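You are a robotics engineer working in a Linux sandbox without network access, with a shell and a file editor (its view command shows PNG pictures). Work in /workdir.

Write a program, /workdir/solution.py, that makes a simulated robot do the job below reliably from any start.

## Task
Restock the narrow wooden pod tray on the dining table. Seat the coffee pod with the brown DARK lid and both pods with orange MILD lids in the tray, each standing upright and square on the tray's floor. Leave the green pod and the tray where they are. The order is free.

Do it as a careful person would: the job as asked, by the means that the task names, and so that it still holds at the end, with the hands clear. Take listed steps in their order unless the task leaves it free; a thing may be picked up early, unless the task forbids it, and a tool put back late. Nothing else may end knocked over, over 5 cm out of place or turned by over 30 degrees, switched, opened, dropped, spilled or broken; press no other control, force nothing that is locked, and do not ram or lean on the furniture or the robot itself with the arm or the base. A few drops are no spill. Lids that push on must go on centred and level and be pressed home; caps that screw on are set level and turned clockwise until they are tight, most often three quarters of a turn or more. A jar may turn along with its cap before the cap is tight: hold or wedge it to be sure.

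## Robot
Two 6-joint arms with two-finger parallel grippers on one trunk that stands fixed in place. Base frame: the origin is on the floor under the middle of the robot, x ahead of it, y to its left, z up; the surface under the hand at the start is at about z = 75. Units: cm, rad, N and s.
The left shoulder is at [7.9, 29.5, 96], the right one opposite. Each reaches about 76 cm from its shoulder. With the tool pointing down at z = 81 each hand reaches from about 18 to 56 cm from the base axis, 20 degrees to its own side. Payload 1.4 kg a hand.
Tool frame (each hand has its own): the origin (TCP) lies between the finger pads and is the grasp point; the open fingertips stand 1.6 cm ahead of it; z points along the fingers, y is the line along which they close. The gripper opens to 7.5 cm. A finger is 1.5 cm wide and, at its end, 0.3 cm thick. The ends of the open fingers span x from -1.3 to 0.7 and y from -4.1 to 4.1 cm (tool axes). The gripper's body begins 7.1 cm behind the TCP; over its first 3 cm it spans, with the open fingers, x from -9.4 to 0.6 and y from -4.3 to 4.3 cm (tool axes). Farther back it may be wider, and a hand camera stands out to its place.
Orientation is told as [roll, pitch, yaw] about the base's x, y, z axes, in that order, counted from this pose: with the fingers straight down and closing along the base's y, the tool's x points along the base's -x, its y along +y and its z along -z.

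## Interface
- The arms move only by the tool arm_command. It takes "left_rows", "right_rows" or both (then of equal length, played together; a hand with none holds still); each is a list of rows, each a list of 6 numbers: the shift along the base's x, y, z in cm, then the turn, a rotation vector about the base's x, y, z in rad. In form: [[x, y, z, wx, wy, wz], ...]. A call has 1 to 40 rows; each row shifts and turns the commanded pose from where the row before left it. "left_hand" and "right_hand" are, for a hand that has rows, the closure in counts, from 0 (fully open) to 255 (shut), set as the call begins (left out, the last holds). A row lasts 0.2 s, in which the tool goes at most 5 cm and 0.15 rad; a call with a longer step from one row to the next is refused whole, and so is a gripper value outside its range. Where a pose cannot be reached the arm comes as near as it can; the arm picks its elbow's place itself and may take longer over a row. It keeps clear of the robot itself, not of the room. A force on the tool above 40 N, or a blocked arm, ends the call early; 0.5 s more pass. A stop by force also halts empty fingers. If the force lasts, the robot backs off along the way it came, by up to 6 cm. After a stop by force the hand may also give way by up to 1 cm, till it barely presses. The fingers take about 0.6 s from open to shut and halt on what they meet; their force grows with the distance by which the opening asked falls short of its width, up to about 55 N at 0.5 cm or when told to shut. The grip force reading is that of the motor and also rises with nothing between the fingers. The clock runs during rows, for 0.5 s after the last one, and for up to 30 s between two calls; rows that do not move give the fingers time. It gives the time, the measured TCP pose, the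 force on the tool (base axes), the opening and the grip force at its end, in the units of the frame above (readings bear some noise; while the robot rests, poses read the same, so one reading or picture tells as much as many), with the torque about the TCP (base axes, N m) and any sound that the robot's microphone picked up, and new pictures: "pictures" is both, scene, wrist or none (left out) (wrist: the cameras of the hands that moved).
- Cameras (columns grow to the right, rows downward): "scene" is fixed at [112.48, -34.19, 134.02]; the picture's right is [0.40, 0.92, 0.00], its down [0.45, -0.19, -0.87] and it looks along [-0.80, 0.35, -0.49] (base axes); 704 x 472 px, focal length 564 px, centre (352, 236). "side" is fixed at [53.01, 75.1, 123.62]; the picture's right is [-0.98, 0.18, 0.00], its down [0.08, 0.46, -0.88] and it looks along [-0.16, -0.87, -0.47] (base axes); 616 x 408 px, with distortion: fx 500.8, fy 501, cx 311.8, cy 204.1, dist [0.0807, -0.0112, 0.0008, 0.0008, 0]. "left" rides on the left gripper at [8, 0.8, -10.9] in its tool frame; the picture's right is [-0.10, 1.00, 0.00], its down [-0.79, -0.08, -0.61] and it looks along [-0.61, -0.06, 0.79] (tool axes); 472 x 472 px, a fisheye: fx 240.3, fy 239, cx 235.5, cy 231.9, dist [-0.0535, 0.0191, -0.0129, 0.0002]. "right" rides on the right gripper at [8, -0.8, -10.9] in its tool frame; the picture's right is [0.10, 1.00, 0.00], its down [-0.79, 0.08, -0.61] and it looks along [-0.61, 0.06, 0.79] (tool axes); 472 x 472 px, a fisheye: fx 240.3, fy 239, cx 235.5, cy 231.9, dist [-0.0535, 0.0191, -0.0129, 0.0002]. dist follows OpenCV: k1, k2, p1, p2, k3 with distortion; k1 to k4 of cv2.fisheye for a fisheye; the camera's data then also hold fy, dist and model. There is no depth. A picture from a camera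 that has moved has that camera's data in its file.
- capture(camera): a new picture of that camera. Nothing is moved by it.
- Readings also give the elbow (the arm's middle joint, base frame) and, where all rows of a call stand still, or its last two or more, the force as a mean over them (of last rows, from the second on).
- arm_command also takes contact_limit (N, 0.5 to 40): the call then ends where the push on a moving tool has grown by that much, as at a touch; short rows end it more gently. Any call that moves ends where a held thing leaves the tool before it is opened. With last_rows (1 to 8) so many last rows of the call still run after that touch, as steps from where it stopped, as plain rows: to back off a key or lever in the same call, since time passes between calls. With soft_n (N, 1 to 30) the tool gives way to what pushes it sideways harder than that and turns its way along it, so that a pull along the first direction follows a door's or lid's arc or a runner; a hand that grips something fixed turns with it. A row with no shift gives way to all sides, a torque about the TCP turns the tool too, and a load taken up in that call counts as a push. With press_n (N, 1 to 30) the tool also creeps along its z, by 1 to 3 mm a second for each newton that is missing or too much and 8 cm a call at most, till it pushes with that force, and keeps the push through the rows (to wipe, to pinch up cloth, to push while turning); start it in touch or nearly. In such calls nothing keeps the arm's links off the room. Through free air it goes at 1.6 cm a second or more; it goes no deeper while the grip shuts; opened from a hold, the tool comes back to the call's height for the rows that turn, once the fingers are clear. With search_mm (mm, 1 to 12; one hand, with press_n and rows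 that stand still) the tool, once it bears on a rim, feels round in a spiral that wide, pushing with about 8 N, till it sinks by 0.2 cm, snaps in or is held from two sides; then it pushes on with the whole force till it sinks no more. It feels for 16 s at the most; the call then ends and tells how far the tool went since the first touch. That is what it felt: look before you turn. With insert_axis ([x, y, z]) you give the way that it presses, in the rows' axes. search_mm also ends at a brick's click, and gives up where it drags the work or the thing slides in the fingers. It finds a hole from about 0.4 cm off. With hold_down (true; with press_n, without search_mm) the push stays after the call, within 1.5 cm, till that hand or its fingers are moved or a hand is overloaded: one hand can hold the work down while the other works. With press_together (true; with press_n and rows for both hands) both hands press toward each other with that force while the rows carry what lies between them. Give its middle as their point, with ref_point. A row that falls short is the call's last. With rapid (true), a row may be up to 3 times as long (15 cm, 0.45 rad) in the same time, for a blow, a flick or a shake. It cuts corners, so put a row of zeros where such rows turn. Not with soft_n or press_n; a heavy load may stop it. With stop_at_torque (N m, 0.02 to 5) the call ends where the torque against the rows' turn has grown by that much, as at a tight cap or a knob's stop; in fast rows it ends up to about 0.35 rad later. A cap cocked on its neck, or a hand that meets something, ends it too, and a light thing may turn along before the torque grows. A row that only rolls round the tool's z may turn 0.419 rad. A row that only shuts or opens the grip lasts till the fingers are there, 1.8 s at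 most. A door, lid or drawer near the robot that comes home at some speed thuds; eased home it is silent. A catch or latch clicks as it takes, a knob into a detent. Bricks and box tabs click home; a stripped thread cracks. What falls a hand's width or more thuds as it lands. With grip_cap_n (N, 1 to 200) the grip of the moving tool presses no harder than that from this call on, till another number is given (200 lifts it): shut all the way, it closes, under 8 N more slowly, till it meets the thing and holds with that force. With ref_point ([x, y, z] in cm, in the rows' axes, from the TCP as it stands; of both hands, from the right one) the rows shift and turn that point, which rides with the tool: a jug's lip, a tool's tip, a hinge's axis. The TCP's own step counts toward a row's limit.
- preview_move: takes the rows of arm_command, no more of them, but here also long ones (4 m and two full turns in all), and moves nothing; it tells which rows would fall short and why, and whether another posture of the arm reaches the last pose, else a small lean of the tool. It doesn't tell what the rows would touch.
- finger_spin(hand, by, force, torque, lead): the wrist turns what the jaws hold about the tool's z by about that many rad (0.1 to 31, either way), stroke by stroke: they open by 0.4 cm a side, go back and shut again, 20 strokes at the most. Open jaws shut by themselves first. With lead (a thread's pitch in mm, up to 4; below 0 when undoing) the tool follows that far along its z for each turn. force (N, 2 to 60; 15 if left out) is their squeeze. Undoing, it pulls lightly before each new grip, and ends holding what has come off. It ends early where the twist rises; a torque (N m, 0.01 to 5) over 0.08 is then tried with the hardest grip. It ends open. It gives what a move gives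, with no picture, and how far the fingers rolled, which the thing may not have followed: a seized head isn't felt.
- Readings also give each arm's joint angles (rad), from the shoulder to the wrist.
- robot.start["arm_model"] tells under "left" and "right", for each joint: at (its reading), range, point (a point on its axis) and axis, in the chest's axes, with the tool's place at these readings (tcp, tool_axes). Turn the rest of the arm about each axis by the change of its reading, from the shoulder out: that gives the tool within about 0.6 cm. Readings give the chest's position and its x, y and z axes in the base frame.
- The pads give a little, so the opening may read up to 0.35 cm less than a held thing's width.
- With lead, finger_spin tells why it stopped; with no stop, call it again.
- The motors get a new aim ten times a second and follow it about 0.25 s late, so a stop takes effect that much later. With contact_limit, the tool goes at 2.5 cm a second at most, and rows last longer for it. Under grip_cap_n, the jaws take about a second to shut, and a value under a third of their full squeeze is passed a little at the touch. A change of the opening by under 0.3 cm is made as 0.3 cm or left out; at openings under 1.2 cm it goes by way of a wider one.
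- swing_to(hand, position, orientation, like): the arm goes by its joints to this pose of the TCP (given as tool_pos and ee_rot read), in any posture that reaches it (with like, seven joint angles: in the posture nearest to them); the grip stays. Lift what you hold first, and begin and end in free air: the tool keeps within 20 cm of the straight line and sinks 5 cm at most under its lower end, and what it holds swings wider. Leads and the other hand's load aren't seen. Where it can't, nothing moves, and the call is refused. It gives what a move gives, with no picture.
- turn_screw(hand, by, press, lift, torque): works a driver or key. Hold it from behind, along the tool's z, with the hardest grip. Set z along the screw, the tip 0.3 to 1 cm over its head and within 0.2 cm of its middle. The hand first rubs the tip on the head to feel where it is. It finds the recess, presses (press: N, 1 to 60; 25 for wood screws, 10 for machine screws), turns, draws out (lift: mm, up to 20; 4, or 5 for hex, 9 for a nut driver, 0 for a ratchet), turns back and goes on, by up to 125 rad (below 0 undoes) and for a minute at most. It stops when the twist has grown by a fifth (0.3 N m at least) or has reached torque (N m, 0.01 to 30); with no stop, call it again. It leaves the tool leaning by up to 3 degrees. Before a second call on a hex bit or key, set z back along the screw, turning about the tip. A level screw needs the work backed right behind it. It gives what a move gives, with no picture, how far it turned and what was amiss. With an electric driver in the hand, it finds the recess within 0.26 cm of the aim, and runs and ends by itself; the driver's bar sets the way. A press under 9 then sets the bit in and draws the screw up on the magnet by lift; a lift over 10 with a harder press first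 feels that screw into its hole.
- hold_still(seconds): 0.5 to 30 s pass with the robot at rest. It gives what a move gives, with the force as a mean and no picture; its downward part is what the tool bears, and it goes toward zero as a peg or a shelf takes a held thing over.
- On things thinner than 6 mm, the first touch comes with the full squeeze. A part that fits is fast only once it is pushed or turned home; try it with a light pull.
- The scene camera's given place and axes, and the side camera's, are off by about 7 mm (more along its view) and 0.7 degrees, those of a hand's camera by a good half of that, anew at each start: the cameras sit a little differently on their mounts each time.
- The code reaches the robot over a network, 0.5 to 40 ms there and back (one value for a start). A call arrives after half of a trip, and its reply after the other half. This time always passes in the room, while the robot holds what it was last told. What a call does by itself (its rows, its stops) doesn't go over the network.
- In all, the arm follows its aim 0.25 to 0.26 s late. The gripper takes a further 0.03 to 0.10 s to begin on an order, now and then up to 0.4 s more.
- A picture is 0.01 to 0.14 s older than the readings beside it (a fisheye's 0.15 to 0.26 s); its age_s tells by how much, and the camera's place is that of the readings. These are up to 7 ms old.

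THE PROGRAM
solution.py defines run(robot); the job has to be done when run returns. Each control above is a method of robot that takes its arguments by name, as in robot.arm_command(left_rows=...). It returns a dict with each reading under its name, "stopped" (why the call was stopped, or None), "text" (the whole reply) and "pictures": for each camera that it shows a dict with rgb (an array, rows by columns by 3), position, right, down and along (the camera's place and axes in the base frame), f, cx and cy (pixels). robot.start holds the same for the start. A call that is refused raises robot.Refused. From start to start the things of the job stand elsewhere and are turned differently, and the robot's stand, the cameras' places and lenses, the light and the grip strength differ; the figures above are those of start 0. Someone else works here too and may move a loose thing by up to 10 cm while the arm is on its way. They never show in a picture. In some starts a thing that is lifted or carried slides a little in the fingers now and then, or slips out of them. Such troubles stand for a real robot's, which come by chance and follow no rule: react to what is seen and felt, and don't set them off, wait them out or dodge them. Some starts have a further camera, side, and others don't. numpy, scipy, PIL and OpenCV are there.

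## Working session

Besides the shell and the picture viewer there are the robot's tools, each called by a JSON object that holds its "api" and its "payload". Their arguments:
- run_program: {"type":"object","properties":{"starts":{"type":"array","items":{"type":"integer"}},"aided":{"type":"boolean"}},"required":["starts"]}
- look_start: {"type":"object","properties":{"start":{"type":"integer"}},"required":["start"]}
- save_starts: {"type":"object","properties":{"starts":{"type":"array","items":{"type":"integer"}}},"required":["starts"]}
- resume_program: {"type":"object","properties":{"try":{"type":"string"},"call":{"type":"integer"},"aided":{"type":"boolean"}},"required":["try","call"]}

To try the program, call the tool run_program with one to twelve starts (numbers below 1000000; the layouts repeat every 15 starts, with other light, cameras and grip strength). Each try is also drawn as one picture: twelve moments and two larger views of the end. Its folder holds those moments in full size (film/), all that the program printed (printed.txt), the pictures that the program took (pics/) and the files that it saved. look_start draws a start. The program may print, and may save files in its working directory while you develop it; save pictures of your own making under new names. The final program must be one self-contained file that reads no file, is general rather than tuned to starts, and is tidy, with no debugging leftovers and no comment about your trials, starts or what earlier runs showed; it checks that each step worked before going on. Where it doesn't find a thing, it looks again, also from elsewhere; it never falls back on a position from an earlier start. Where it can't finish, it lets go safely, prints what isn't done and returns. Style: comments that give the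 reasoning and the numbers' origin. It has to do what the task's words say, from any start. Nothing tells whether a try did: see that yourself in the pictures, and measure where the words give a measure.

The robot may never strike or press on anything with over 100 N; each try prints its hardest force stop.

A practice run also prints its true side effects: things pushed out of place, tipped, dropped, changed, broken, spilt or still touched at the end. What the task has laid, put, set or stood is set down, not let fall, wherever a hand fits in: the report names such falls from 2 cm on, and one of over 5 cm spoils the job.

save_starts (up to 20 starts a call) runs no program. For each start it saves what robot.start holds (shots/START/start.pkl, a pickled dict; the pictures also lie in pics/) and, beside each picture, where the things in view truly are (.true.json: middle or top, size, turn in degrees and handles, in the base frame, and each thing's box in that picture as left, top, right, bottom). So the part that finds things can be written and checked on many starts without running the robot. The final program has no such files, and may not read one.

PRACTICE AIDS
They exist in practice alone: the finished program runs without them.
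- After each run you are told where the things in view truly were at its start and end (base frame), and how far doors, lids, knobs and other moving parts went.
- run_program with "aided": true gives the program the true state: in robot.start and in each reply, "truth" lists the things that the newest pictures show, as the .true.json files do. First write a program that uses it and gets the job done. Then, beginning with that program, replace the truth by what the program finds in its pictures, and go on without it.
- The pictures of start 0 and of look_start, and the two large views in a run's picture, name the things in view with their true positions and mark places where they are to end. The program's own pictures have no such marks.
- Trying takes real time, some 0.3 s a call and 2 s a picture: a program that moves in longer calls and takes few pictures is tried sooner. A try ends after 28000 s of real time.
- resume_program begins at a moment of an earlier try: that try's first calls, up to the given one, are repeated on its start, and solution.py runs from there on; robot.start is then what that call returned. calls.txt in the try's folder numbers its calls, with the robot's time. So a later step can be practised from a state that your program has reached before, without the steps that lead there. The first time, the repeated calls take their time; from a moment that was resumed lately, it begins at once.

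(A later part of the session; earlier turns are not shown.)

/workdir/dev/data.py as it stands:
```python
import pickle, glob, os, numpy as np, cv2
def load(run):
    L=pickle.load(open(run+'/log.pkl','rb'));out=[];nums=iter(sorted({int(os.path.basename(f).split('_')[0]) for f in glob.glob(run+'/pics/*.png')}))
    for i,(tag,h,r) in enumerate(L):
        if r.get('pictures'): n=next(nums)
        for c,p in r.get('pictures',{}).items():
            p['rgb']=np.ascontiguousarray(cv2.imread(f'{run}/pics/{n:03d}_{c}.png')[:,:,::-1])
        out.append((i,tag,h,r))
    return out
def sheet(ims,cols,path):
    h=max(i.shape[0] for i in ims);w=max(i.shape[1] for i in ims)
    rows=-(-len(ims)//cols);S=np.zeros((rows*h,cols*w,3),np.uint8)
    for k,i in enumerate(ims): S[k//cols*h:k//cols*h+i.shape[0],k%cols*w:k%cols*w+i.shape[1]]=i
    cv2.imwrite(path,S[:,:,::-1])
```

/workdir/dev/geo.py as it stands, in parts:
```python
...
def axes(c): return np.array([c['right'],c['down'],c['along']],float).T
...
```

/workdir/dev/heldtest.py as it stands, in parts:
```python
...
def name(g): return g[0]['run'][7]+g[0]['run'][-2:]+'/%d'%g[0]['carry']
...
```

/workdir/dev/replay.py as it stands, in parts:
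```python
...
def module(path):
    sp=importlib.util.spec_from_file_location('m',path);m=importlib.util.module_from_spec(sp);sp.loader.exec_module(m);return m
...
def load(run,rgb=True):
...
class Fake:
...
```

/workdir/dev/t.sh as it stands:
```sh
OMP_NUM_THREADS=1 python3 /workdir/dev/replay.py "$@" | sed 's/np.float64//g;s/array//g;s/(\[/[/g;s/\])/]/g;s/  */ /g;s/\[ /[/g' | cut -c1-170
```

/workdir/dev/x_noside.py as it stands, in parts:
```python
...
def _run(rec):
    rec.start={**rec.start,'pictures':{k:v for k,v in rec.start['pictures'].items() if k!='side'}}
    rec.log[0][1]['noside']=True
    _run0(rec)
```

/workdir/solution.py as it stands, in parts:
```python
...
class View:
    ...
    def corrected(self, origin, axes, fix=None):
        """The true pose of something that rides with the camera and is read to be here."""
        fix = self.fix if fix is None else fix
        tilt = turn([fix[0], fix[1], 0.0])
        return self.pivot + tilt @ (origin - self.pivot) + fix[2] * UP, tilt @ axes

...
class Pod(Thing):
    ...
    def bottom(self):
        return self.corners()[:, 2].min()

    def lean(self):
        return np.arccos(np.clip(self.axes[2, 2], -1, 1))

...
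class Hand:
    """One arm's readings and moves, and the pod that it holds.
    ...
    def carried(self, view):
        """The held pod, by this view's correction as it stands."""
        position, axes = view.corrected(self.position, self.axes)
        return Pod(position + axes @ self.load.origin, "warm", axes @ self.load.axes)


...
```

View /workdir/dev/m0.png

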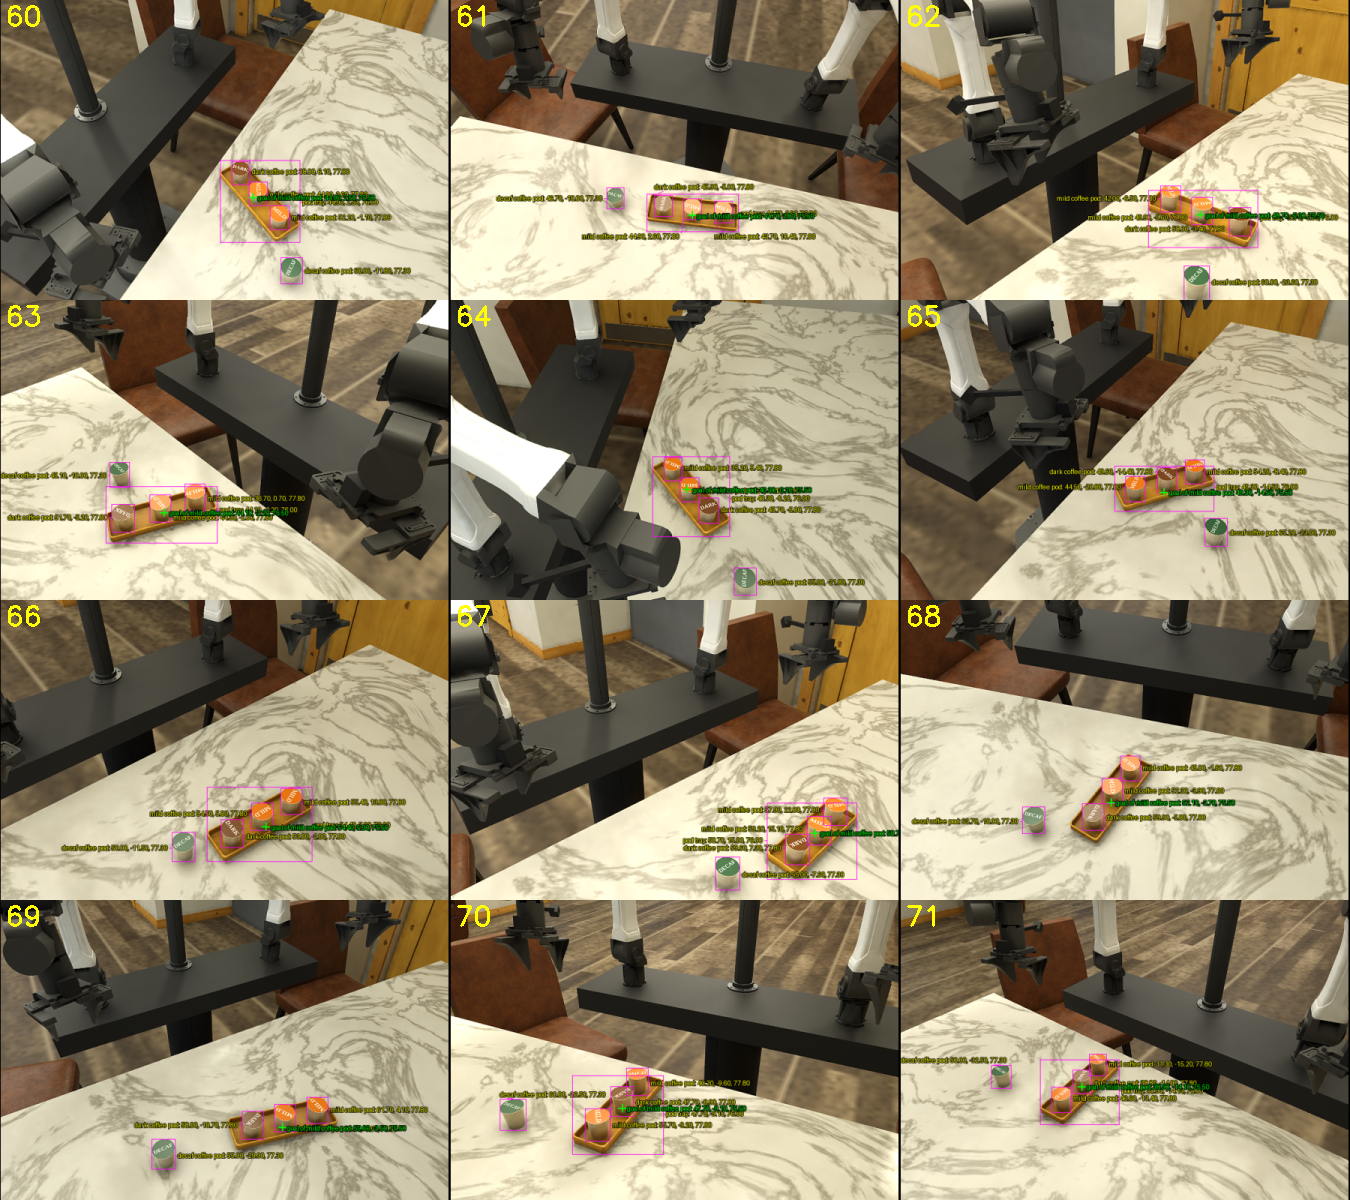

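```bash
cd /workdir; cat dev/lg.py; sh dev/t.sh runs/017_start83 500 501 127,131,134,138,141,153; python3 - <<'E'
import sys;sys.path.insert(0,'dev')
from replay import *
L=load('runs/017_start83')
for i in (127,131,134,138,141,144,147,150,153,159):
    n,k,r=L[i]
    print(i,n,r['left_tool_pos'],r['left_ee_rot'],r['left_gripper_width'],r['left_gripper_force'],[(t['name'][:4],t['centre'],t['tilt']) for t in r.get('truth',[]) if 'mild' in t['name']])
E
```

```text
import sys,pickle,numpy as np
np.set_printoptions(precision=1,suppress=True,linewidth=200)
from scipy.spatial.transform import Rotation as R
run,lo,hi=sys.argv[1],int(sys.argv[2]),int(sys.argv[3]);L=pickle.load(open(run+'/log.pkl','rb'));print(len(L));old=None
for i,(n,k,r) in enumerate(L):
    if not lo<=i<=hi: continue
    if n=='arm_command':
        h='left' if 'left_rows' in k else 'right';A=R.from_euler('xyz',r[h+'_ee_rot']).as_matrix()@np.diag([-1,1,-1]);yaw=np.arctan2(-A[0,1],A[1,1]);t=np.arctan2(A[:2,2]@[np.cos(yaw),np.sin(yaw)],-A[2,2])
        print(i,h[0],'cmd',np.sum(k[h+'_rows'],0)[:3],'at',np.array(r[h+'_tool_pos']),np.degrees([yaw,t]).round(),'w',r[h+'_gripper_width'],k.get(h+'_hand',''),r['stopped'] or '')
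    if n=='capture' and 'truth' in r:
        T=[(t['name'][:4],t['centre'],t['tilt']) for t in r['truth'] if 'coffee' in t['name'] and (t['tilt']>3 or t['centre'][2]>78)]
        if T and T!=old: print(i,'     ',k['camera'],*T);old=TTraceback (most recent call last):
  File "<stdin>", line 6, in <module>
KeyError: 'left_tool_pos'
```

View /workdir/dev/m0.png

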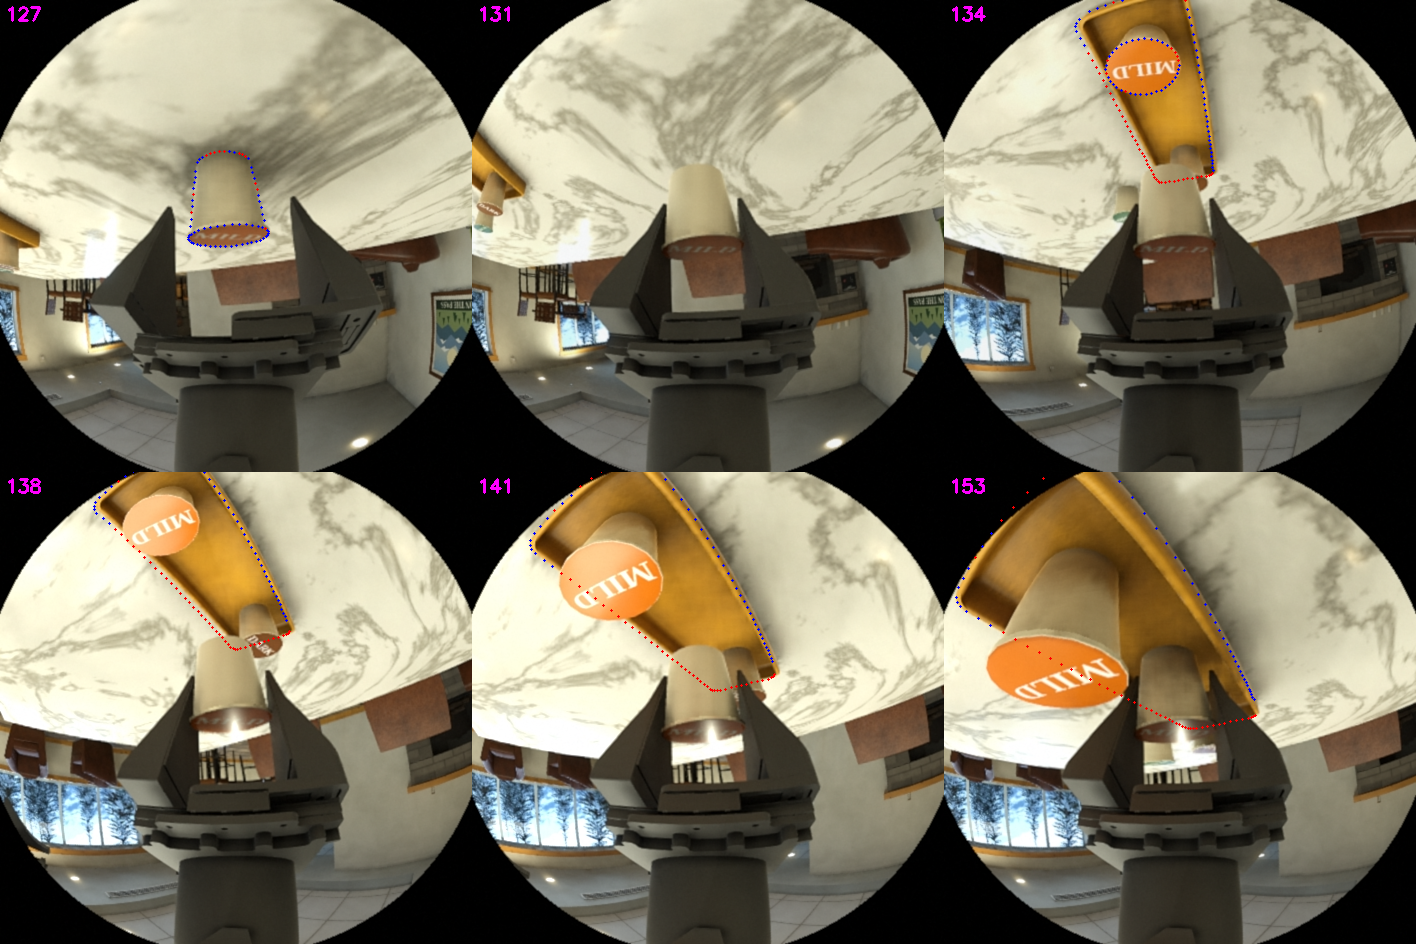

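```bash
cd /workdir; cat > dev/trel.py <<'E'
import sys,os,glob;sys.path.insert(0,'/workdir/dev')
from replay import *
for run in sys.argv[1:]:
    M=module(os.environ.get('CODE') or run+'/solution.py');L=load(run);rb=Fake(L);M.print=lambda *a:None
    rel=M.Hand.release;hp=M.Hand.held_pod;so=M.Hand.set_opening;hist=[];last=[None]
    def held(h,v):
        if not hist: hist.append((h.load.origin.copy(),h.width))
        r=hp(h,v);hist.append((h.load.origin.copy(),h.width));last[0]=v;return r
    def release(h):
        if h.load is not None and last[0] is not None:
            p,A=last[0].corrected(h.position,h.axes)
            tips=np.array([[x,s*h.width/2,1.6] for x in (-.8,.55) for s in (1,-1)])@A.T+p
            pod=h.carried(last[0]);sw=np.degrees(np.arctan2(h.load.axes[0,2],-h.load.axes[2,2]))
            print(run[-2:],rb.i,h.name[0],f'tilt {np.degrees(h.tilt):.0f} lean {np.degrees(pod.lean()):.0f} tip-foot {tips[:,2].min()-pod.bottom():.2f} x {hist[0][0][0]:.1f}>{hist[-1][0][0]:.1f} z',' '.join(f'{o[2]:.1f}' for o,w in hist[:8]),f'w {hist[0][1]} {hist[-1][1]}',end=' ')
        hist.clear();rel(h);print('opened',h.width,flush=True)
    M.Hand.release=release;M.Hand.held_pod=held
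    try: M._run(rb)
    except End as e: print('END',e)
E
(OMP_NUM_THREADS=1 python3 dev/trel.py runs/017_start{72,73,74,77,79,80} > /tmp/a.txt &  OMP_NUM_THREADS=1 python3 dev/trel.py runs/017_start{81,82,83,84,86} > /tmp/b.txt; wait); cat /tmp/a.txt /tmp/b.txt
```

```text
72 57 l tilt 21 lean 1 tip-foot 2.13 x -0.2>-0.5 z -0.6 -0.7 -0.6 -0.7 -0.7 -0.6 -0.7 -0.7 w 4.4 4.4 opened 6.2
72 117 r tilt 26 lean 1 tip-foot 2.34 x -0.2>-0.2 z -0.5 -0.5 -0.6 -0.6 -0.5 -0.5 -0.5 -0.5 w 4.4 4.4 opened 6.2
72 169 r tilt 10 lean 0 tip-foot 2.03 x -0.3>-0.5 z -0.6 -0.8 -0.8 -0.8 -0.9 -0.9 -0.9 -0.9 w 4.4 4.4 opened 6.2
73 47 l tilt 10 lean 0 tip-foot 2.19 x -0.4>-0.5 z -0.6 -0.6 -0.6 -0.6 -0.6 -0.6 -0.6 -0.6 w 4.44 4.44 opened 6.24
73 101 r tilt 10 lean 2 tip-foot 2.04 x -0.3>-0.3 z -0.6 -0.8 -0.8 -0.9 -0.9 -0.9 -0.8 -0.8 w 4.42 4.39 opened 6.19
73 151 l tilt 20 lean 2 tip-foot 1.99 x -0.3>-0.4 z -0.6 -0.6 -0.7 -0.8 -0.8 -0.8 -0.8 -0.8 w 4.39 4.39 opened 6.19
74 50 l tilt 30 lean 0 tip-foot 1.78 x -0.4>-0.5 z -0.7 -0.7 -0.7 -0.8 -0.7 -0.8 -0.8 -0.8 w 4.4 4.4 opened 6.18
74 114 r tilt 16 lean 1 tip-foot 1.91 x -0.4>-0.5 z -0.6 -0.9 -0.9 -0.9 -0.9 -0.9 -0.9 -0.9 w 4.4 4.38 opened 6.18
74 167 l tilt 35 lean 2 tip-foot 1.84 x -0.6>-0.4 z -0.5 -1.0 -0.8 -0.8 -1.0 -0.9 -0.9 -0.9 w 4.4 4.38 opened 6.18
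77 44 l tilt 20 lean 1 tip-foot 2.08 x -0.2>-0.4 z -0.5 -0.6 -0.6 -0.6 -0.6 -0.6 -0.6 -0.6 w 4.4 4.4 opened 6.2
77 106 l tilt 31 lean 1 tip-foot 2.14 x -0.3>-0.4 z -0.6 -0.6 -0.6 -0.6 -0.6 -0.6 -0.6 -0.6 w 4.4 4.4 opened 6.2
77 160 r tilt 36 lean 17 tip-foot 2.08 x -0.3>-0.9 z -0.5 -0.7 -0.7 -0.7 -0.7 -0.7 -0.7 -0.7 w 4.4 4.4 opened 6.2
79 47 r tilt 10 lean 1 tip-foot 1.90 x -0.3>-0.4 z -0.6 -0.8 -0.8 -0.8 -0.9 -0.9 -0.9 -0.9 w 4.4 4.4 opened 6.2
79 98 l tilt 10 lean 2 tip-foot 2.17 x -0.3>-0.3 z -0.6 -0.6 -0.7 -0.7 -0.7 -0.7 -0.7 -0.7 w 4.4 4.4 opened 6.2
79 162 l tilt 26 lean 2 tip-foot 1.86 x -0.2>-0.4 z -0.6 -0.9 -1.0 -1.0 -1.0 -1.0 -1.0 -1.0 w 4.4 4.38 opened 6.17
80 56 l tilt 41 lean 2 tip-foot 2.13 x -0.3>-0.6 z -0.6 -0.7 -0.6 -0.6 -0.7 -0.7 -0.9 -0.6 w 4.42 4.42 opened 6.21
80 108 l tilt 45 lean 1 tip-foot 1.83 x -0.4>-0.7 z -0.6 -0.7 -0.9 -0.9 -0.9 -1.0 -0.9 -1.0 w 4.4 4.4 opened 6.21
80 153 r tilt 25 lean 1 tip-foot 1.78 x -0.5>-0.7 z -0.7 -0.9 -0.9 -0.9 -0.9 -0.9 -0.9 -0.9 w 4.38 4.38 opened 6.18
81 62 l tilt 20 lean 1 tip-foot 1.83 x -0.7>-0.8 z -0.8 -0.8 -0.8 -0.8 -0.8 -0.8 -0.8 -0.8 w 4.41 4.41 opened 6.19
81 114 l tilt 30 lean 1 tip-foot 2.14 x -0.3>-0.3 z -0.7 -0.8 -0.7 -0.7 -0.8 -0.8 -0.8 -0.8 w 4.41 4.41 opened 6.19
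81 165 l tilt 26 lean 3 tip-foot 2.27 x -0.2>-0.4 z -0.6 -0.6 -0.6 -0.6 -0.6 -0.6 -0.6 -0.6 w 4.41 4.41 opened 6.19
82 47 l tilt 25 lean 1 tip-foot 2.11 x -0.4>-0.6 z -0.5 -0.6 -0.6 -0.5 -0.6 -0.6 -0.6 -0.6 w 4.4 4.4 opened 6.19
82 95 l tilt 36 lean 2 tip-foot 2.10 x -0.3>-0.5 z -0.6 -0.7 -0.7 -0.7 -0.6 -0.7 -0.7 -0.7 w 4.4 4.41 opened 6.22
82 142 l tilt 30 lean 3 tip-foot 2.26 x -0.2>-0.4 z -0.5 -0.6 -0.6 -0.6 -0.6 -0.5 -0.6 -0.6 w 4.4 4.4 opened 6.2
83 47 r tilt 35 lean 5 tip-foot 1.43 x -0.2>-0.8 z -0.6 -0.8 -1.2 -1.2 -1.2 -1.4 -1.4 -1.4 w 4.39 4.32 opened 6.2
83 102 l tilt 36 lean 4 tip-foot 2.26 x -0.5>-0.4 z -0.5 -0.5 -0.6 -0.5 -0.5 -0.6 -0.7 -0.6 w 4.39 4.39 opened 6.2
83 154 l tilt 30 lean 3 tip-foot 0.85 x -0.4>-1.1 z -0.7 -1.5 -1.4 -1.3 -1.2 -1.8 -1.9 -1.9 w 4.32 4.22 opened 5.91
84 53 l tilt 40 lean 4 tip-foot 2.48 x -0.4>-0.4 z -0.6 -0.6 -0.6 -0.5 -0.5 -0.5 -0.5 -0.5 w 4.41 4.41 opened 6.21
84 105 r tilt 30 lean 1 tip-foot 2.04 x -0.4>-0.6 z -0.6 -0.8 -0.8 -0.8 -0.7 -0.7 -0.7 -0.7 w 4.41 4.41 opened 6.21
84 157 r tilt 41 lean 2 tip-foot 2.27 x -0.3>-0.5 z -0.6 -0.7 -0.6 -0.6 -0.6 -0.6 -0.6 -0.6 w 4.41 4.41 opened 6.21
86 56 l tilt 25 lean 1 tip-foot 1.81 x -0.3>-0.7 z -0.6 -0.9 -0.8 -0.9 -0.9 -0.9 -0.9 -0.9 w 4.38 4.38 opened 6.18
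86 126 r tilt 5 lean 1 tip-foot 2.34 x -0.2>-0.2 z -0.6 -0.6 -0.6 -0.6 -0.7 -0.7 -0.7 -0.7 w 4.4 4.38 opened 6.18
86 176 r tilt 21 lean 2 tip-foot 2.03 x -0.3>-0.5 z -0.6 -0.8 -0.8 -0.8 -0.8 -0.8 -0.8 -0.8 w 4.4 4.38 opened 6.2
```

```bash
cd /workdir; python3 dev/lg.py runs/017_start75 0 460 | cut -c1-190 | awk 'NR>22' | head -75
```

```text
46       right ('dark', [38.0, 6.1, 79.6], 1)
47 r cmd [-0.  -0.1 -1.3] at [38.2  6.  79.8] [52. 15.] w 4.41  
49       right ('dark', [38.0, 5.9, 78.4], 1)
50 r cmd [ 0.   0.  -0.5] at [38.2  6.  79.4] [52. 15.] w 4.41  
53 r cmd [ 0.   0.  -0.5] at [38.3  6.1 79.2] [52. 15.] w 4.41  
56 r cmd [0.  0.  0.4] at [38.3  6.1 79.2] [52. 15.] w 4.41  
57 r cmd [0. 0. 0.] at [38.3  6.1 79.2] [52. 15.] w 6.2 44 
58 r cmd [0.  0.  8.9] at [38.1  5.7 86.5] [53. 13.] w 6.2  
59 r cmd [0. 0. 0.] at [38.1  5.7 86.6] [53. 13.] w 7.49 0 
64 r cmd [ -5.1 -43.7  11.4] at [ 32.9 -37.8  98.7] [17. 12.] w 7.49  
65 l cmd [28.6 -8.  -9.1] at [61.6 30.1 89.5] [-1. 26.] w 7.49  
69 l cmd [ 1.8 -2.9 -1.7] at [63.2 27.2 87.9] [-0. 30.] w 7.49  
72 l cmd [ 0.  -0.  -5.8] at [63.6 27.1 82.5] [ 0. 30.] w 7.49  
75 l cmd [-0.5  0.1 -2.2] at [63.1 27.2 80. ] [ 0. 30.] w 7.49  
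78 l cmd [-0.   0.1 -1.2] at [62.9 27.2 78.8] [ 0. 30.] w 7.49  
81 l cmd [0. 0. 0.] at [62.9 27.2 78.6] [ 0. 30.] w 4.41 255 
82 l cmd [0.  0.  9.8] at [62.6 27.3 86.6] [ 0. 28.] w 4.41  
84       left ('mild', [62.5, 27.3, 85.3], 2)
85 l cmd [-11.4 -25.    0.7] at [51.4  2.5 88.4] [-45.  31.] w 4.25  
87       left ('mild', [51.6, 2.5, 88.0], 5)
89 l cmd [-1.  -3.1 -0.6] at [50.4 -0.7 88.3] [-38.  26.] w 4.25  
91       left ('mild', [50.5, -0.7, 87.9], 1)
92 l cmd [-0.1  0.3 -6.3] at [50.5 -0.6 82.5] [-38.  25.] w 4.25  
94       left ('mild', [50.6, -0.7, 82.0], 1)
95 l cmd [-0.   0.3 -2.2] at [50.4 -0.4 80.3] [-37.  25.] w 4.25  
97       left ('mild', [50.4, -0.5, 79.8], 1)
98 l cmd [ 0.1  0.3 -1.4] at [50.5 -0.2 79. ] [-37.  25.] w 4.25  
100       left ('mild', [50.5, -0.3, 78.6], 1)
101 l cmd [ 0.   0.  -0.5] at [50.6 -0.1 78.6] [-37.  25.] w 4.25  
103       left ('mild', [50.6, -0.2, 78.1], 1)
104 l cmd [ 0.   0.  -0.5] at [50.5 -0.1 78.2] [-37.  25.] w 4.25  
107 l cmd [ 0.   0.  -0.5] at [50.8 -0.3 78.2] [-37.  26.] w 4.25  
110 l cmd [0.  0.  0.6] at [50.8 -0.2 78.2] [-37.  26.] w 4.25  
111 l cmd [0. 0. 0.] at [50.8 -0.2 78.2] [-37.  26.] w 5.93 44 
112 l cmd [ 0.   0.  10.1] at [50.2  0.2 86.5] [-37.  24.] w 6.16  
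113 l cmd [0. 0. 0.] at [50.3  0.2 86.6] [-37.  24.] w 7.49 0 
114       scene ('mild', [51.2, 0.1, 77.5], 82)
120 l cmd [-17.3  37.8  11.4] at [33.2 37.8 98.3] [-17.  12.] w 7.49  
124 l cmd [  8.8 -23.8  -0.4] at [41.8 14.1 98.7] [-29.   7.] w 7.49  
128 l cmd [-7.8  7.9 -0.7] at [34.4 21.9 97.5] [-1. -6.] w 7.49  
131 l cmd [13.6 14.1  0.5] at [47.7 36.  98.5] [-50.   6.] w 7.49  
134 l cmd [-14.7   2.   -0.5] at [33.1 38.2 97.7] [-18.  11.] w 7.49  
135 r cmd [ 9.  23.9 -0.9] at [ 41.9 -14.1  98.2] [29.  6.] w 7.49  
139 r cmd [-7.9 -7.9 -0.2] at [ 34.2 -21.9  97.6] [ 0. -6.] w 7.49  
142 r cmd [ 13.8 -14.1   0.4] at [ 47.8 -36.   98.4] [51.  6.] w 7.49  
145 r cmd [-27.2   2.   -9.4] at [ 22.4 -34.   89.3] [-11.   5.] w 7.49  
152 r cmd [10.6 -4.   8.7] at [ 32.6 -38.1  97.9] [17. 11.] w 7.49  
156 l cmd [  8.9 -24.2   0.3] at [42.1 13.9 98.3] [-29.   7.] w 7.49  
160 l cmd [-8.1  8.1 -0.3] at [34.2 21.9 97.5] [-1. -6.] w 7.49  
163 l cmd [13.8 14.1  0.5] at [47.6 36.  98.5] [-51.   6.] w 7.49  
166 l cmd [-14.6   2.   -0.5] at [33.2 38.1 97.6] [-18.  11.] w 7.49  
167 r cmd [ 9.4 24.1  0.1] at [ 42.1 -14.   98.2] [29.  6.] w 7.49  
171 r cmd [-8.1 -8.  -0.2] at [ 34.3 -21.8  97.6] [ 0. -6.] w 7.49  
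174 r cmd [ 13.7 -14.2   0.4] at [ 47.7 -35.9  98.5] [51.  6.] w 7.49  
177 r cmd [-14.7  -2.1  -0.5] at [ 33.2 -38.1  97.6] [17. 11.] w 7.49  
178 l cmd [  6.6 -16.   -8.6] at [39.4 22.2 89.3] [-15.  10.] w 7.49  
182 l cmd [ 1.9 -0.7 -4.5] at [41.4 21.5 84.9] [-15.  10.] w 7.49  
185 l cmd [-0.1 -0.1 -2.9] at [41.7 21.3 82.4] [-15.  11.] w 7.49  
188 l cmd [-0.5  0.1 -2.2] at [41.2 21.4 80. ] [-15.  10.] w 7.49  
191 l cmd [ 0.   0.1 -1.2] at [41.2 21.4 78.8] [-15.  10.] w 7.49  
194 l cmd [0. 0. 0.] at [41.1 21.5 78.5] [-15.   9.] w 4.41 255 
195 l cmd [0.  0.  9.7] at [40.8 21.6 87.3] [-15.   8.] w 4.41  
197       left ('mild', [41.2, 21.5, 86.1], 1) ('mild', [51.2, 0.1, 77.5], 82)
198 l cmd [  3.8 -18.2  -0.1] at [44.8  3.5 88.2] [-37.  11.] w 4.41  
200       left ('mild', [45.3, 3.3, 86.8], 2) ('mild', [51.2, 0.1, 77.5], 82)
202 l cmd [-1.8 -0.1 -2.3] at [43.   3.5 85. ] [-38.   9.] w 4.41  
204       left ('mild', [43.5, 3.4, 83.6], 1) ('mild', [51.2, 0.1, 77.5], 82)
205 l cmd [ 0.2 -0.1 -3.7] at [43.4  3.2 82.4] [-37.  11.] w 4.41  
207       left ('mild', [43.8, 3.0, 81.0], 2) ('mild', [51.2, 0.1, 77.5], 82)
208 l cmd [-0.3  0.3 -2.5] at [43.1  3.3 80.1] [-37.  10.] w 4.41  
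210       left ('mild', [43.6, 3.2, 78.7], 1) ('mild', [51.2, 0.1, 77.5], 82)
211 l cmd [ 0.   0.  -0.5] at [43.2  3.4 79.6] [-37.  10.] w 4.41  
213       left ('mild', [43.6, 3.2, 78.2], 1) ('mild', [51.2, 0.1, 77.5], 82)
214 l cmd [ 0.   0.  -0.5] at [43.2  3.3 79.2] [-37.  10.] w 4.41  
216       left ('mild', [51.2, 0.1, 77.5], 82)
```

```bash
cd /workdir; python3 dev/lg.py runs/017_start75 218 460 | cut -c1-150 | grep -v " r cmd" | awk '!/ 9[78]\.[0-9]\] \[/' | head -90
```

```text
454
219       left ('mild', [51.2, 0.1, 77.5], 82)
220 l cmd [0.  0.  0.4] at [43.2  3.3 79.2] [-37.  11.] w 4.41  
221 l cmd [0. 0. 0.] at [43.2  3.3 79.2] [-38.  11.] w 6.2 44 
222 l cmd [0.  0.  9.1] at [42.9  3.5 86.6] [-38.   9.] w 6.2  
223 l cmd [0. 0. 0.] at [42.9  3.4 86.7] [-38.   9.] w 7.49 0 
255 l cmd [ 20.4 -36.6  -8.8] at [52.6  3.  89.4] [-145.   -9.] w 7.49  
259 l cmd [ 1.  -1.4 -4.6] at [53.5  1.7 84.6] [-150.  -15.] w 7.49  
262 l cmd [-0.  -0.5 -4.3] at [53.7  1.  80.9] [-150.  -15.] w 7.49  
265 l cmd [-0.3  0.3 -1.9] at [53.3  1.3 78.9] [-150.  -15.] w 7.49  
268 l cmd [0. 0. 0.] at [53.3  1.3 78.8] [-150.  -16.] w 4.49 255 
269 l cmd [0.  0.  9.6] at [53.4  1.2 88.4] [-150.  -16.] w 4.49  
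271       left ('mild', [51.3, 0.0, 87.0], 82)
272 l cmd [-3.4 21.3 -0.9] at [49.7 22.5 86.5] [-91. -15.] w 4.49  
274       left ('mild', [49.6, 19.6, 85.3], 83)
275       left ('mild', [49.6, 19.7, 85.4], 83)
276 l cmd [ 0.3  0.  -4.3] at [50.2 22.5 83.3] [-90. -14.] w 4.49  
278       left ('mild', [50.1, 19.6, 82.2], 83)
279 l cmd [-0.2  0.1 -2.9] at [49.9 22.5 80.3] [-90. -15.] w 4.49  
281       left ('mild', [49.8, 19.7, 79.1], 83)
282 l cmd [ 0.1  0.  -1.3] at [50.  22.5 79.1] [-90. -15.] w 4.49  
284       left ('mild', [49.9, 19.7, 77.9], 83)
285 l cmd [ 0.   0.  -0.5] at [50.1 22.5 78.6] [-90. -15.] w 4.49  
287       left ('mild', [50.0, 19.7, 77.5], 83)
288 l cmd [ 0.   0.  -0.5] at [50.1 22.4 78.2] [-90. -15.] w 4.49  
290       left ('mild', [50.0, 19.7, 77.0], 83)
291 l cmd [ 0.   0.  -0.5] at [50.1 22.4 78.2] [-90. -15.] w 4.49  
294 l cmd [0.  0.  0.4] at [50.1 22.5 78.2] [-90. -15.] w 4.49  
295 l cmd [0. 0. 0.] at [50.1 22.5 78. ] [-90. -15.] w 6.16 44 
296 l cmd [ 0.   0.  10.5] at [49.7 22.7 87.1] [-90. -15.] w 6.16  
297 l cmd [0. 0. 0.] at [49.7 22.7 87.2] [-90. -16.] w 7.49 0 
298       scene ('mild', [49.8, 19.7, 77.0], 82)
330 l cmd [ 15.9 -15.5  -9.9] at [48.8 22.8 87.3] [ 90. -34.] w 7.49  
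334 l cmd [ 1.4 -0.9 -3.5] at [50.4 21.9 84.5] [ 83. -40.] w 7.49  
337 l cmd [-0.3 -0.4 -3.5] at [50.  21.4 81.1] [ 83. -40.] w 7.49  
340 l cmd [ 0.2  0.2 -2. ] at [50.1 21.6 79.2] [ 83. -40.] w 7.49  
343 l cmd [ 0.2  0.2 -1.4] at [50.4 21.6 77.9] [ 82. -40.] w 7.49  
346 l cmd [0. 0. 0.] at [50.4 21.7 77.7] [ 82. -40.] w 4.52 255 
347 l cmd [ 0.   0.  10.8] at [50.  21.6 87.1] [ 82. -41.] w 2.57  stopped in row 7 (left hand): the held thing left the tool; the commanded pose is n
348 l cmd [0. 0. 0.] at [50.  21.6 87.2] [ 82. -41.] w 6.16 44 
349 l cmd [0. 0. 0.] at [50.  21.6 87.2] [ 82. -41.] w 7.49 0 
350       scene ('mild', [49.6, 19.7, 77.0], 82)
355 l cmd [-17.   16.4  10.8] at [46.9 24.5 88.5] [ 64. -31.] w 7.49  
359 l cmd [ -4.9 -10.5   9.5] at [46.3 24.2 88.9] [ 61. -30.] w 7.49  
363 l cmd [-12.3  -2.2   9.1] at [45.4 24.  89.5] [ 57. -28.] w 7.49  
366 l cmd [ 2.6 12.   8.5] at [45.3 24.1 89.4] [ 56. -27.] w 7.49  
381 l cmd [ 15.8 -15.5 -10.8] at [48.7 22.7 87.4] [ 90. -24.] w 7.49  
385 l cmd [ 1.5 -0.7 -3.8] at [50.3 21.8 84.4] [ 83. -21.] w 7.49  
388 l cmd [-0.1 -0.  -3.6] at [50.4 21.8 81.1] [ 82. -20.] w 7.49  
391 l cmd [-0.3  0.  -2.1] at [50.  21.8 78.8] [ 82. -20.] w 7.49  
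394 l cmd [ 0.1  0.1 -1.3] at [50.2 21.8 77.6] [ 82. -20.] w 7.49  
397 l cmd [0. 0. 0.] at [50.2 21.9 77.4] [ 83. -20.] w 4.49 255 
398 l cmd [ 0.   0.  10.9] at [49.8 21.8 84.8] [ 82. -20.] w 2.73  stopped in row 5 (left hand): the held thing left the tool; the commanded pose is n
399 l cmd [0. 0. 0.] at [49.8 21.8 84.8] [ 82. -20.] w 6.24 44 
400 l cmd [0.  0.  3.5] at [49.5 21.8 87.5] [ 82. -20.] w 6.24  
401 l cmd [0. 0. 0.] at [49.5 21.7 87.5] [ 82. -20.] w 7.45 0 
402       scene ('mild', [48.8, 19.9, 77.0], 82)
433 l cmd [ 14.5 -15.1  -9.8] at [47.4 23.1 87.3] [ 98. -34.] w 7.45  
436 l cmd [ 1.6 -0.2 -0.1] at [49.1 22.7 88. ] [-69.  32.] w 7.45  
437 l cmd [ 0.2 -0.  -0. ] at [49.1 22.7 88. ] [-90.  39.] w 7.45  
441 l cmd [-0.9  0.1 -4.8] at [48.3 22.9 83.5] [-98.  45.] w 7.45  
444 l cmd [ 0.1  0.2 -3.1] at [48.6 22.9 80.6] [-98.  45.] w 7.45  
447 l cmd [ 0.   0.1 -2. ] at [48.5 23.  78.5] [-98.  45.] w 7.45  
450 l cmd [ 0.2 -0.  -1.3] at [48.8 23.1 77.2] [-98.  45.] w 7.45  
453 l cmd [0. 0. 0.] at [48.8 23.  76.9] [-97.  45.] w 4.52 255 
```

```bash
cd /workdir; cmp solution.py dev/sol_016.py && echo "solution.py = run 016 version"; sh dev/t.sh runs/017_start75 330 347 267,342,345,393,396,452 | grep -v "look\b"
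```

```text
solution.py = run 016 version
330 l cmd [15.86 -15.54 -9.91] got [15.74 -15.37 -10.3 ] at [48.84 22.78 87.32] F [5.0, 1.2, -0.6] w 7.49 
332 plan ('left', (6.0), [50.58, 22.05, 77.26], [54.08, -0.21, 80.1 ], [82., -40., -53., 45.])
332 fit WholePod [50.21 22.15 77.25] sup 0.54 n 26 lean 87 fix [-0.02 -0.29 -0.07]
333 fit WholePod [50.18 21.98 77.26] sup 0.46 n 22 lean 88 fix [0.14 -0.26 -0.1 ]
334 l cmd [1.35 -0.93 -3.52] got [1.54 -0.87 -2.8 ] at [50.37 21.91 84.52] F [-5.0, -0.6, 1.0] w 7.49 
336 fit WholePod [50.05 21.61 77.25] sup 0.46 n 22 lean 89 fix [-0.09 -0.11 -0.07]
337 l cmd [-0.34 -0.38 -3.54] got [-0.38 -0.47 -3.42] at [50. 21.44 81.1 ] F [-1.6, -0.6, 0.5] w 7.49 
339 fit WholePod [50.17 21.73 77.25] sup 0.52 n 25 lean 89 fix [0.18 -0.24 -0.03]
340 l cmd [0.16 0.21 -1.96] got [0.11 0.11 -1.91] at [50.11 21.55 79.19] F [-5.5, -0.4, 1.7] w 7.49 
342 fit WholePod [50.29 21.84 77.25] sup 0.54 n 26 lean 90 fix [0.45 -0.33 -0.04]
343 l cmd [0.17 0.22 -1.44] got [0.26 0.1 -1.29] at [50.37 21.65 77.9 ] F [-2.0, -0.8, 2.3] w 7.49 
345 fit WholePod [50.33 21.89 77.26] sup 0.54 n 26 lean 91 fix [0.62 -0.37 -0.06]
346 l cmd [0. 0. 0.] got [0.02 0.02 -0.2 ] at [50.39 21.67 77.7 ] F [-2.4, -1.0, 0.1] w 4.52 
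347 l cmd [0. 0. 10.76] got [-0.4 -0.04 9.39] at [49.99 21.63 87.09] F [-6.5, -2.4, -0.8] w 2.57 stopped in row 7 (left hand): the held thing left the tool; the commanded
347 PRINT Setback: the left arm was stopped (stopped in row 7 (left hand): the held thing left the tool; the commanded pose is now the measured one)
END log ends
```

View /workdir/dev/m0.png

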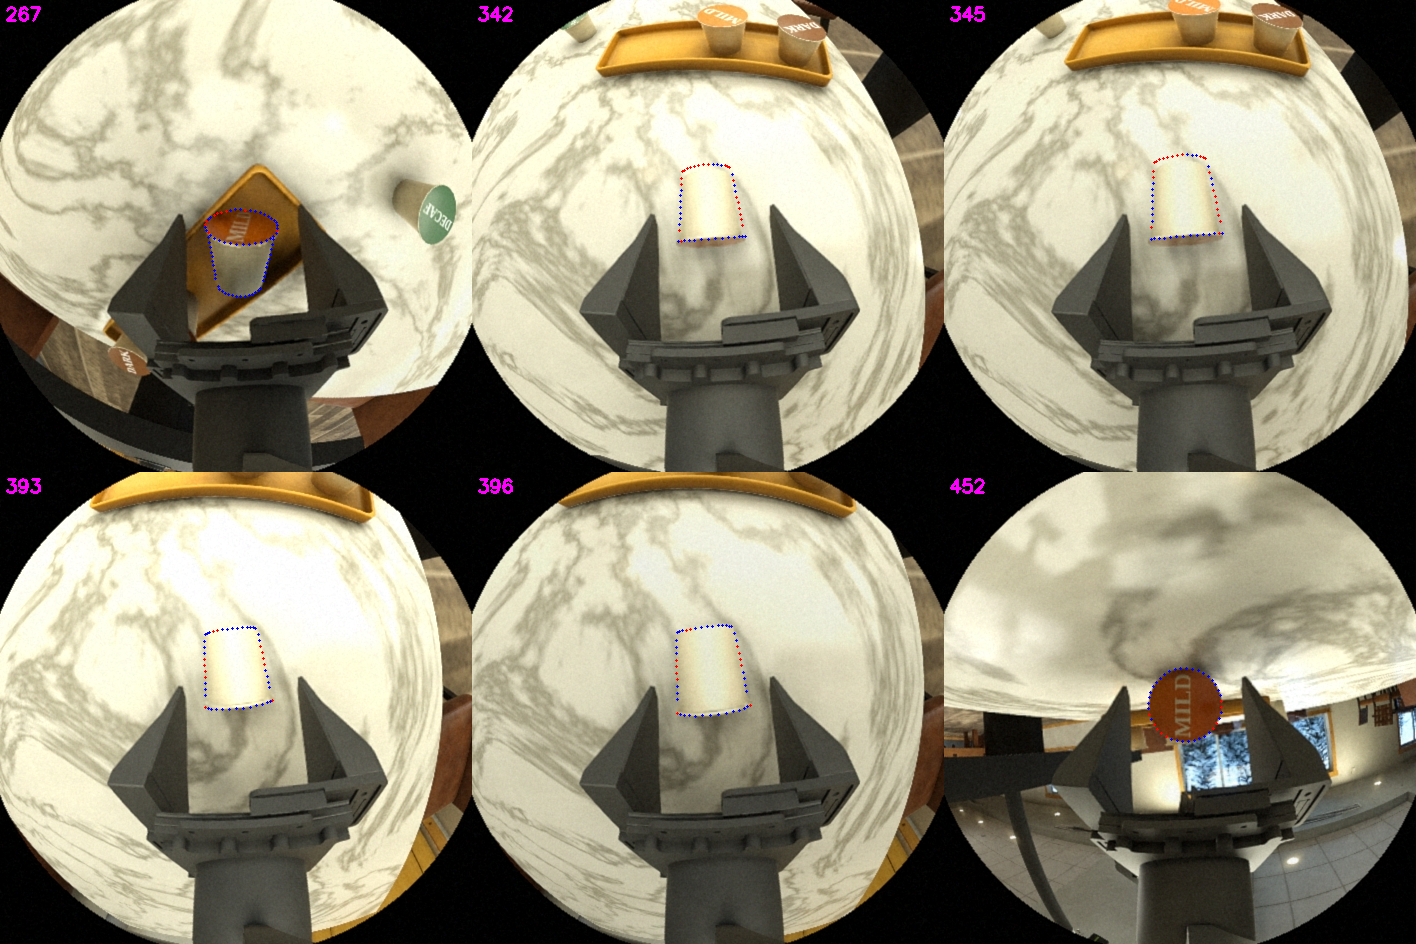

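```bash
cd /workdir; python3 - <<'E'
import pickle,glob,numpy as np
# all grips of fallen pods and all 'left the tool' stops in the logs
for f in sorted(glob.glob('runs/*/log.pkl')):
    L=pickle.load(open(f,'rb'))
    for i,(n,k,r) in enumerate(L):
        if n=='arm_command' and r.get('stopped'):
            h='left' if 'left_rows' in k else 'right'
            print(f[5:-8],i,len(k[h+'_rows']),np.round(np.sum(k[h+'_rows'],0)[:3],1),r[h+'_tool_pos'],r[h+'_gripper_width'],r['stopped'][:70])
L=pickle.load(open('runs/017_start75/log.pkl','rb'))
for i in (81,82,85,268,269,346,347,397,398): 
    r=L[i][2];print(i,r['left_gripper_width'],r['left_gripper_force'],r['clock'],r['text'][-200:] if i in(347,398) else '')
E
```

```text
Traceback (most recent call last):
  File "<stdin>", line 5, in <module>
ValueError: too many values to unpack (expected 3)
```

```bash
cd /workdir; python3 - <<'E'
import pickle,glob,numpy as np
from scipy.spatial.transform import Rotation as R
for f in sorted(glob.glob('runs/*/log.pkl')):
    if f<'runs/005': continue
    L=pickle.load(open(f,'rb'))
    if len(L[0])!=3: continue
    T=[];seen=set()
    for i,(n,k,r) in enumerate(L):
        if 'truth' in r and r['truth']: T=r['truth']
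        if n!='arm_command' or 'refused' in r: continue
        h='left' if 'left_rows' in k else 'right';p=np.array(r[h+'_tool_pos'])
        A=R.from_euler('xyz',r[h+'_ee_rot']).as_matrix()@np.diag([-1,1,-1]);yaw=np.arctan2(-A[0,1],A[1,1]);t=np.arctan2(A[:2,2]@[np.cos(yaw),np.sin(yaw)],-A[2,2])
        if r.get('stopped'): print(f[5:-8],i,'   STOP',len(k[h+'_rows']),np.round(np.sum(k[h+'_rows'],0)[:3],1),p,r[h+'_gripper_width'],r['stopped'][:60])
        if k.get(h+'_hand')==255:
            P=[q for q in T if 'coffee' in q['name'] and q['tilt']>30 and np.linalg.norm(np.array(q['centre'])-p)<5]
            if P:
                c=np.array(P[0]['centre']);nx=L[i+1][2] if i+1<len(L) else r
                print(f[5:-8],i,'lying grip',np.degrees([yaw,t]).round(),'mid in tool',((c-p)@A).round(1),'z',p[2],'w',r[h+'_gripper_width'],'F',r[h+'_gripper_force'],'->',nx.get(h+'_gripper_width'))
L=pickle.load(open('runs/017_start75/log.pkl','rb'))
for i in (81,82,85,268,269,346,347,397,398): 
    r=L[i][2];print(i,r['left_gripper_width'],r['left_gripper_force'],r['clock'])
print(L[347][2]['text'][:600])
E
```

```text
007_start44 132    STOP 19 [-0.4 27.1 -0.3] [ 46.3  -20.51  91.05] 2.01 stopped in row 8 (right hand): the held thing left the tool;
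013_start30 274 lying grip [-0.  5.] mid in tool [1.7 0.1 0.3] z 77.41 w 4.5 F 10.7 -> 4.5
013_start30 365 lying grip [ 30. -30.] mid in tool [1.4 0.3 1.2] z 77.34 w 4.46 F 13.2 -> 4.46
013_start31 162 lying grip [-30. -21.] mid in tool [ 1.7 -0.3  1.1] z 77.41 w 4.41 F 11.8 -> 4.41
013_start31 306 lying grip [ 30. -16.] mid in tool [1.5 0.2 0.7] z 77.25 w 4.49 F 12.0 -> 4.49
013_start33 82 lying grip [-23.  45.] mid in tool [-2.1 -0.1  1.8] z 76.78 w 4.49 F 11.5 -> 4.49
013_start39 158 lying grip [ 7. 10.] mid in tool [ 2.2 -0.5 -0.8] z 76.56 w 4.42 F 12.4 -> 4.42
013_start39 240 lying grip [  7. -25.] mid in tool [1.4 0.  1.5] z 77.8 w 4.46 F 12.3 -> 4.46
013_start39 384 lying grip [ -7. -15.] mid in tool [ 1.8 -0.   1. ] z 77.49 w 4.49 F 12.1 -> 4.49
014_start30 49 lying grip [ 30. -30.] mid in tool [1.4 0.2 1.4] z 77.5 w 4.5 F 11.4 -> 4.5
015_start30 211 lying grip [ 45. -26.] mid in tool [1.4 0.2 2.2] z 78.87 w 4.5 F 13.7 -> 4.5
015_start31 87 lying grip [-90.  50.] mid in tool [-1.5  0.3  2.5] z 77.94 w 4.8 F 11.4 -> 2.81
017_start75 268 lying grip [-150.  -16.] mid in tool [-2.7  0.   0.6] z 78.85 w 4.49 F 12.7 -> 4.49
017_start75 346 lying grip [ 82. -40.] mid in tool [1.1 0.3 1.8] z 77.7 w 4.52 F 7.6 -> 2.57
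017_start75 347    STOP 7 [ 0.   0.  10.8] [49.99 21.63 87.09] 2.57 stopped in row 7 (left hand): the held thing left the tool; 
017_start75 397 lying grip [ 83. -20.] mid in tool [2.  0.4 1.1] z 77.36 w 4.49 F 7.2 -> 2.73
017_start75 398    STOP 7 [ 0.   0.  10.9] [49.78 21.76 84.8 ] 2.73 stopped in row 5 (left hand): the held thing left the tool; 
017_start75 453 lying grip [-97.  45.] mid in tool [-2.2  0.4  2.1] z 76.92 w 4.52 F 11.9 -> 4.52
81 4.41 10.5 105.9
82 4.41 11.0 107.7
85 4.25 9.9 114.2
268 4.49 12.7 428.6
269 4.49 13.0 430.4
346 4.52 7.6 592.7
347 2.57 0.2 595.1
397 4.49 7.2 683.7
398 2.73 0.0 685.6
clock: 595.1
left_tool_pos: [49.99, 21.63, 87.09]
left_ee_rot: [0.021, 0.707, 1.447]
left_force: [-6.5, -2.4, -0.8]
left_torque: [0.01, -0.04, 0.06]
left_gripper_width: 2.57
left_gripper_force: 0.2
left_joint angles: [-0.122, 0.972, 0.0, 1.112, 1.288, 0.895, 1.236]
left_elbow: [29.58, 32.9, 110.9]
right_tool_pos: [33.13, -38.17, 97.52]
right_ee_rot: [0.011, -0.19, 0.302]
right_force: [-0.4, -0.1, -0.1]
right_torque: [-0.02, 0.01, 0.01]
right_gripper_width: 7.49
right_gripper_force: 0.1
right_joint angles: [-0.274, 0.04, 0.0, 1.785, 1.162, 1.459, -0.569]
right_elbow: [8.9, -30.8, 122.39]
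left j
```

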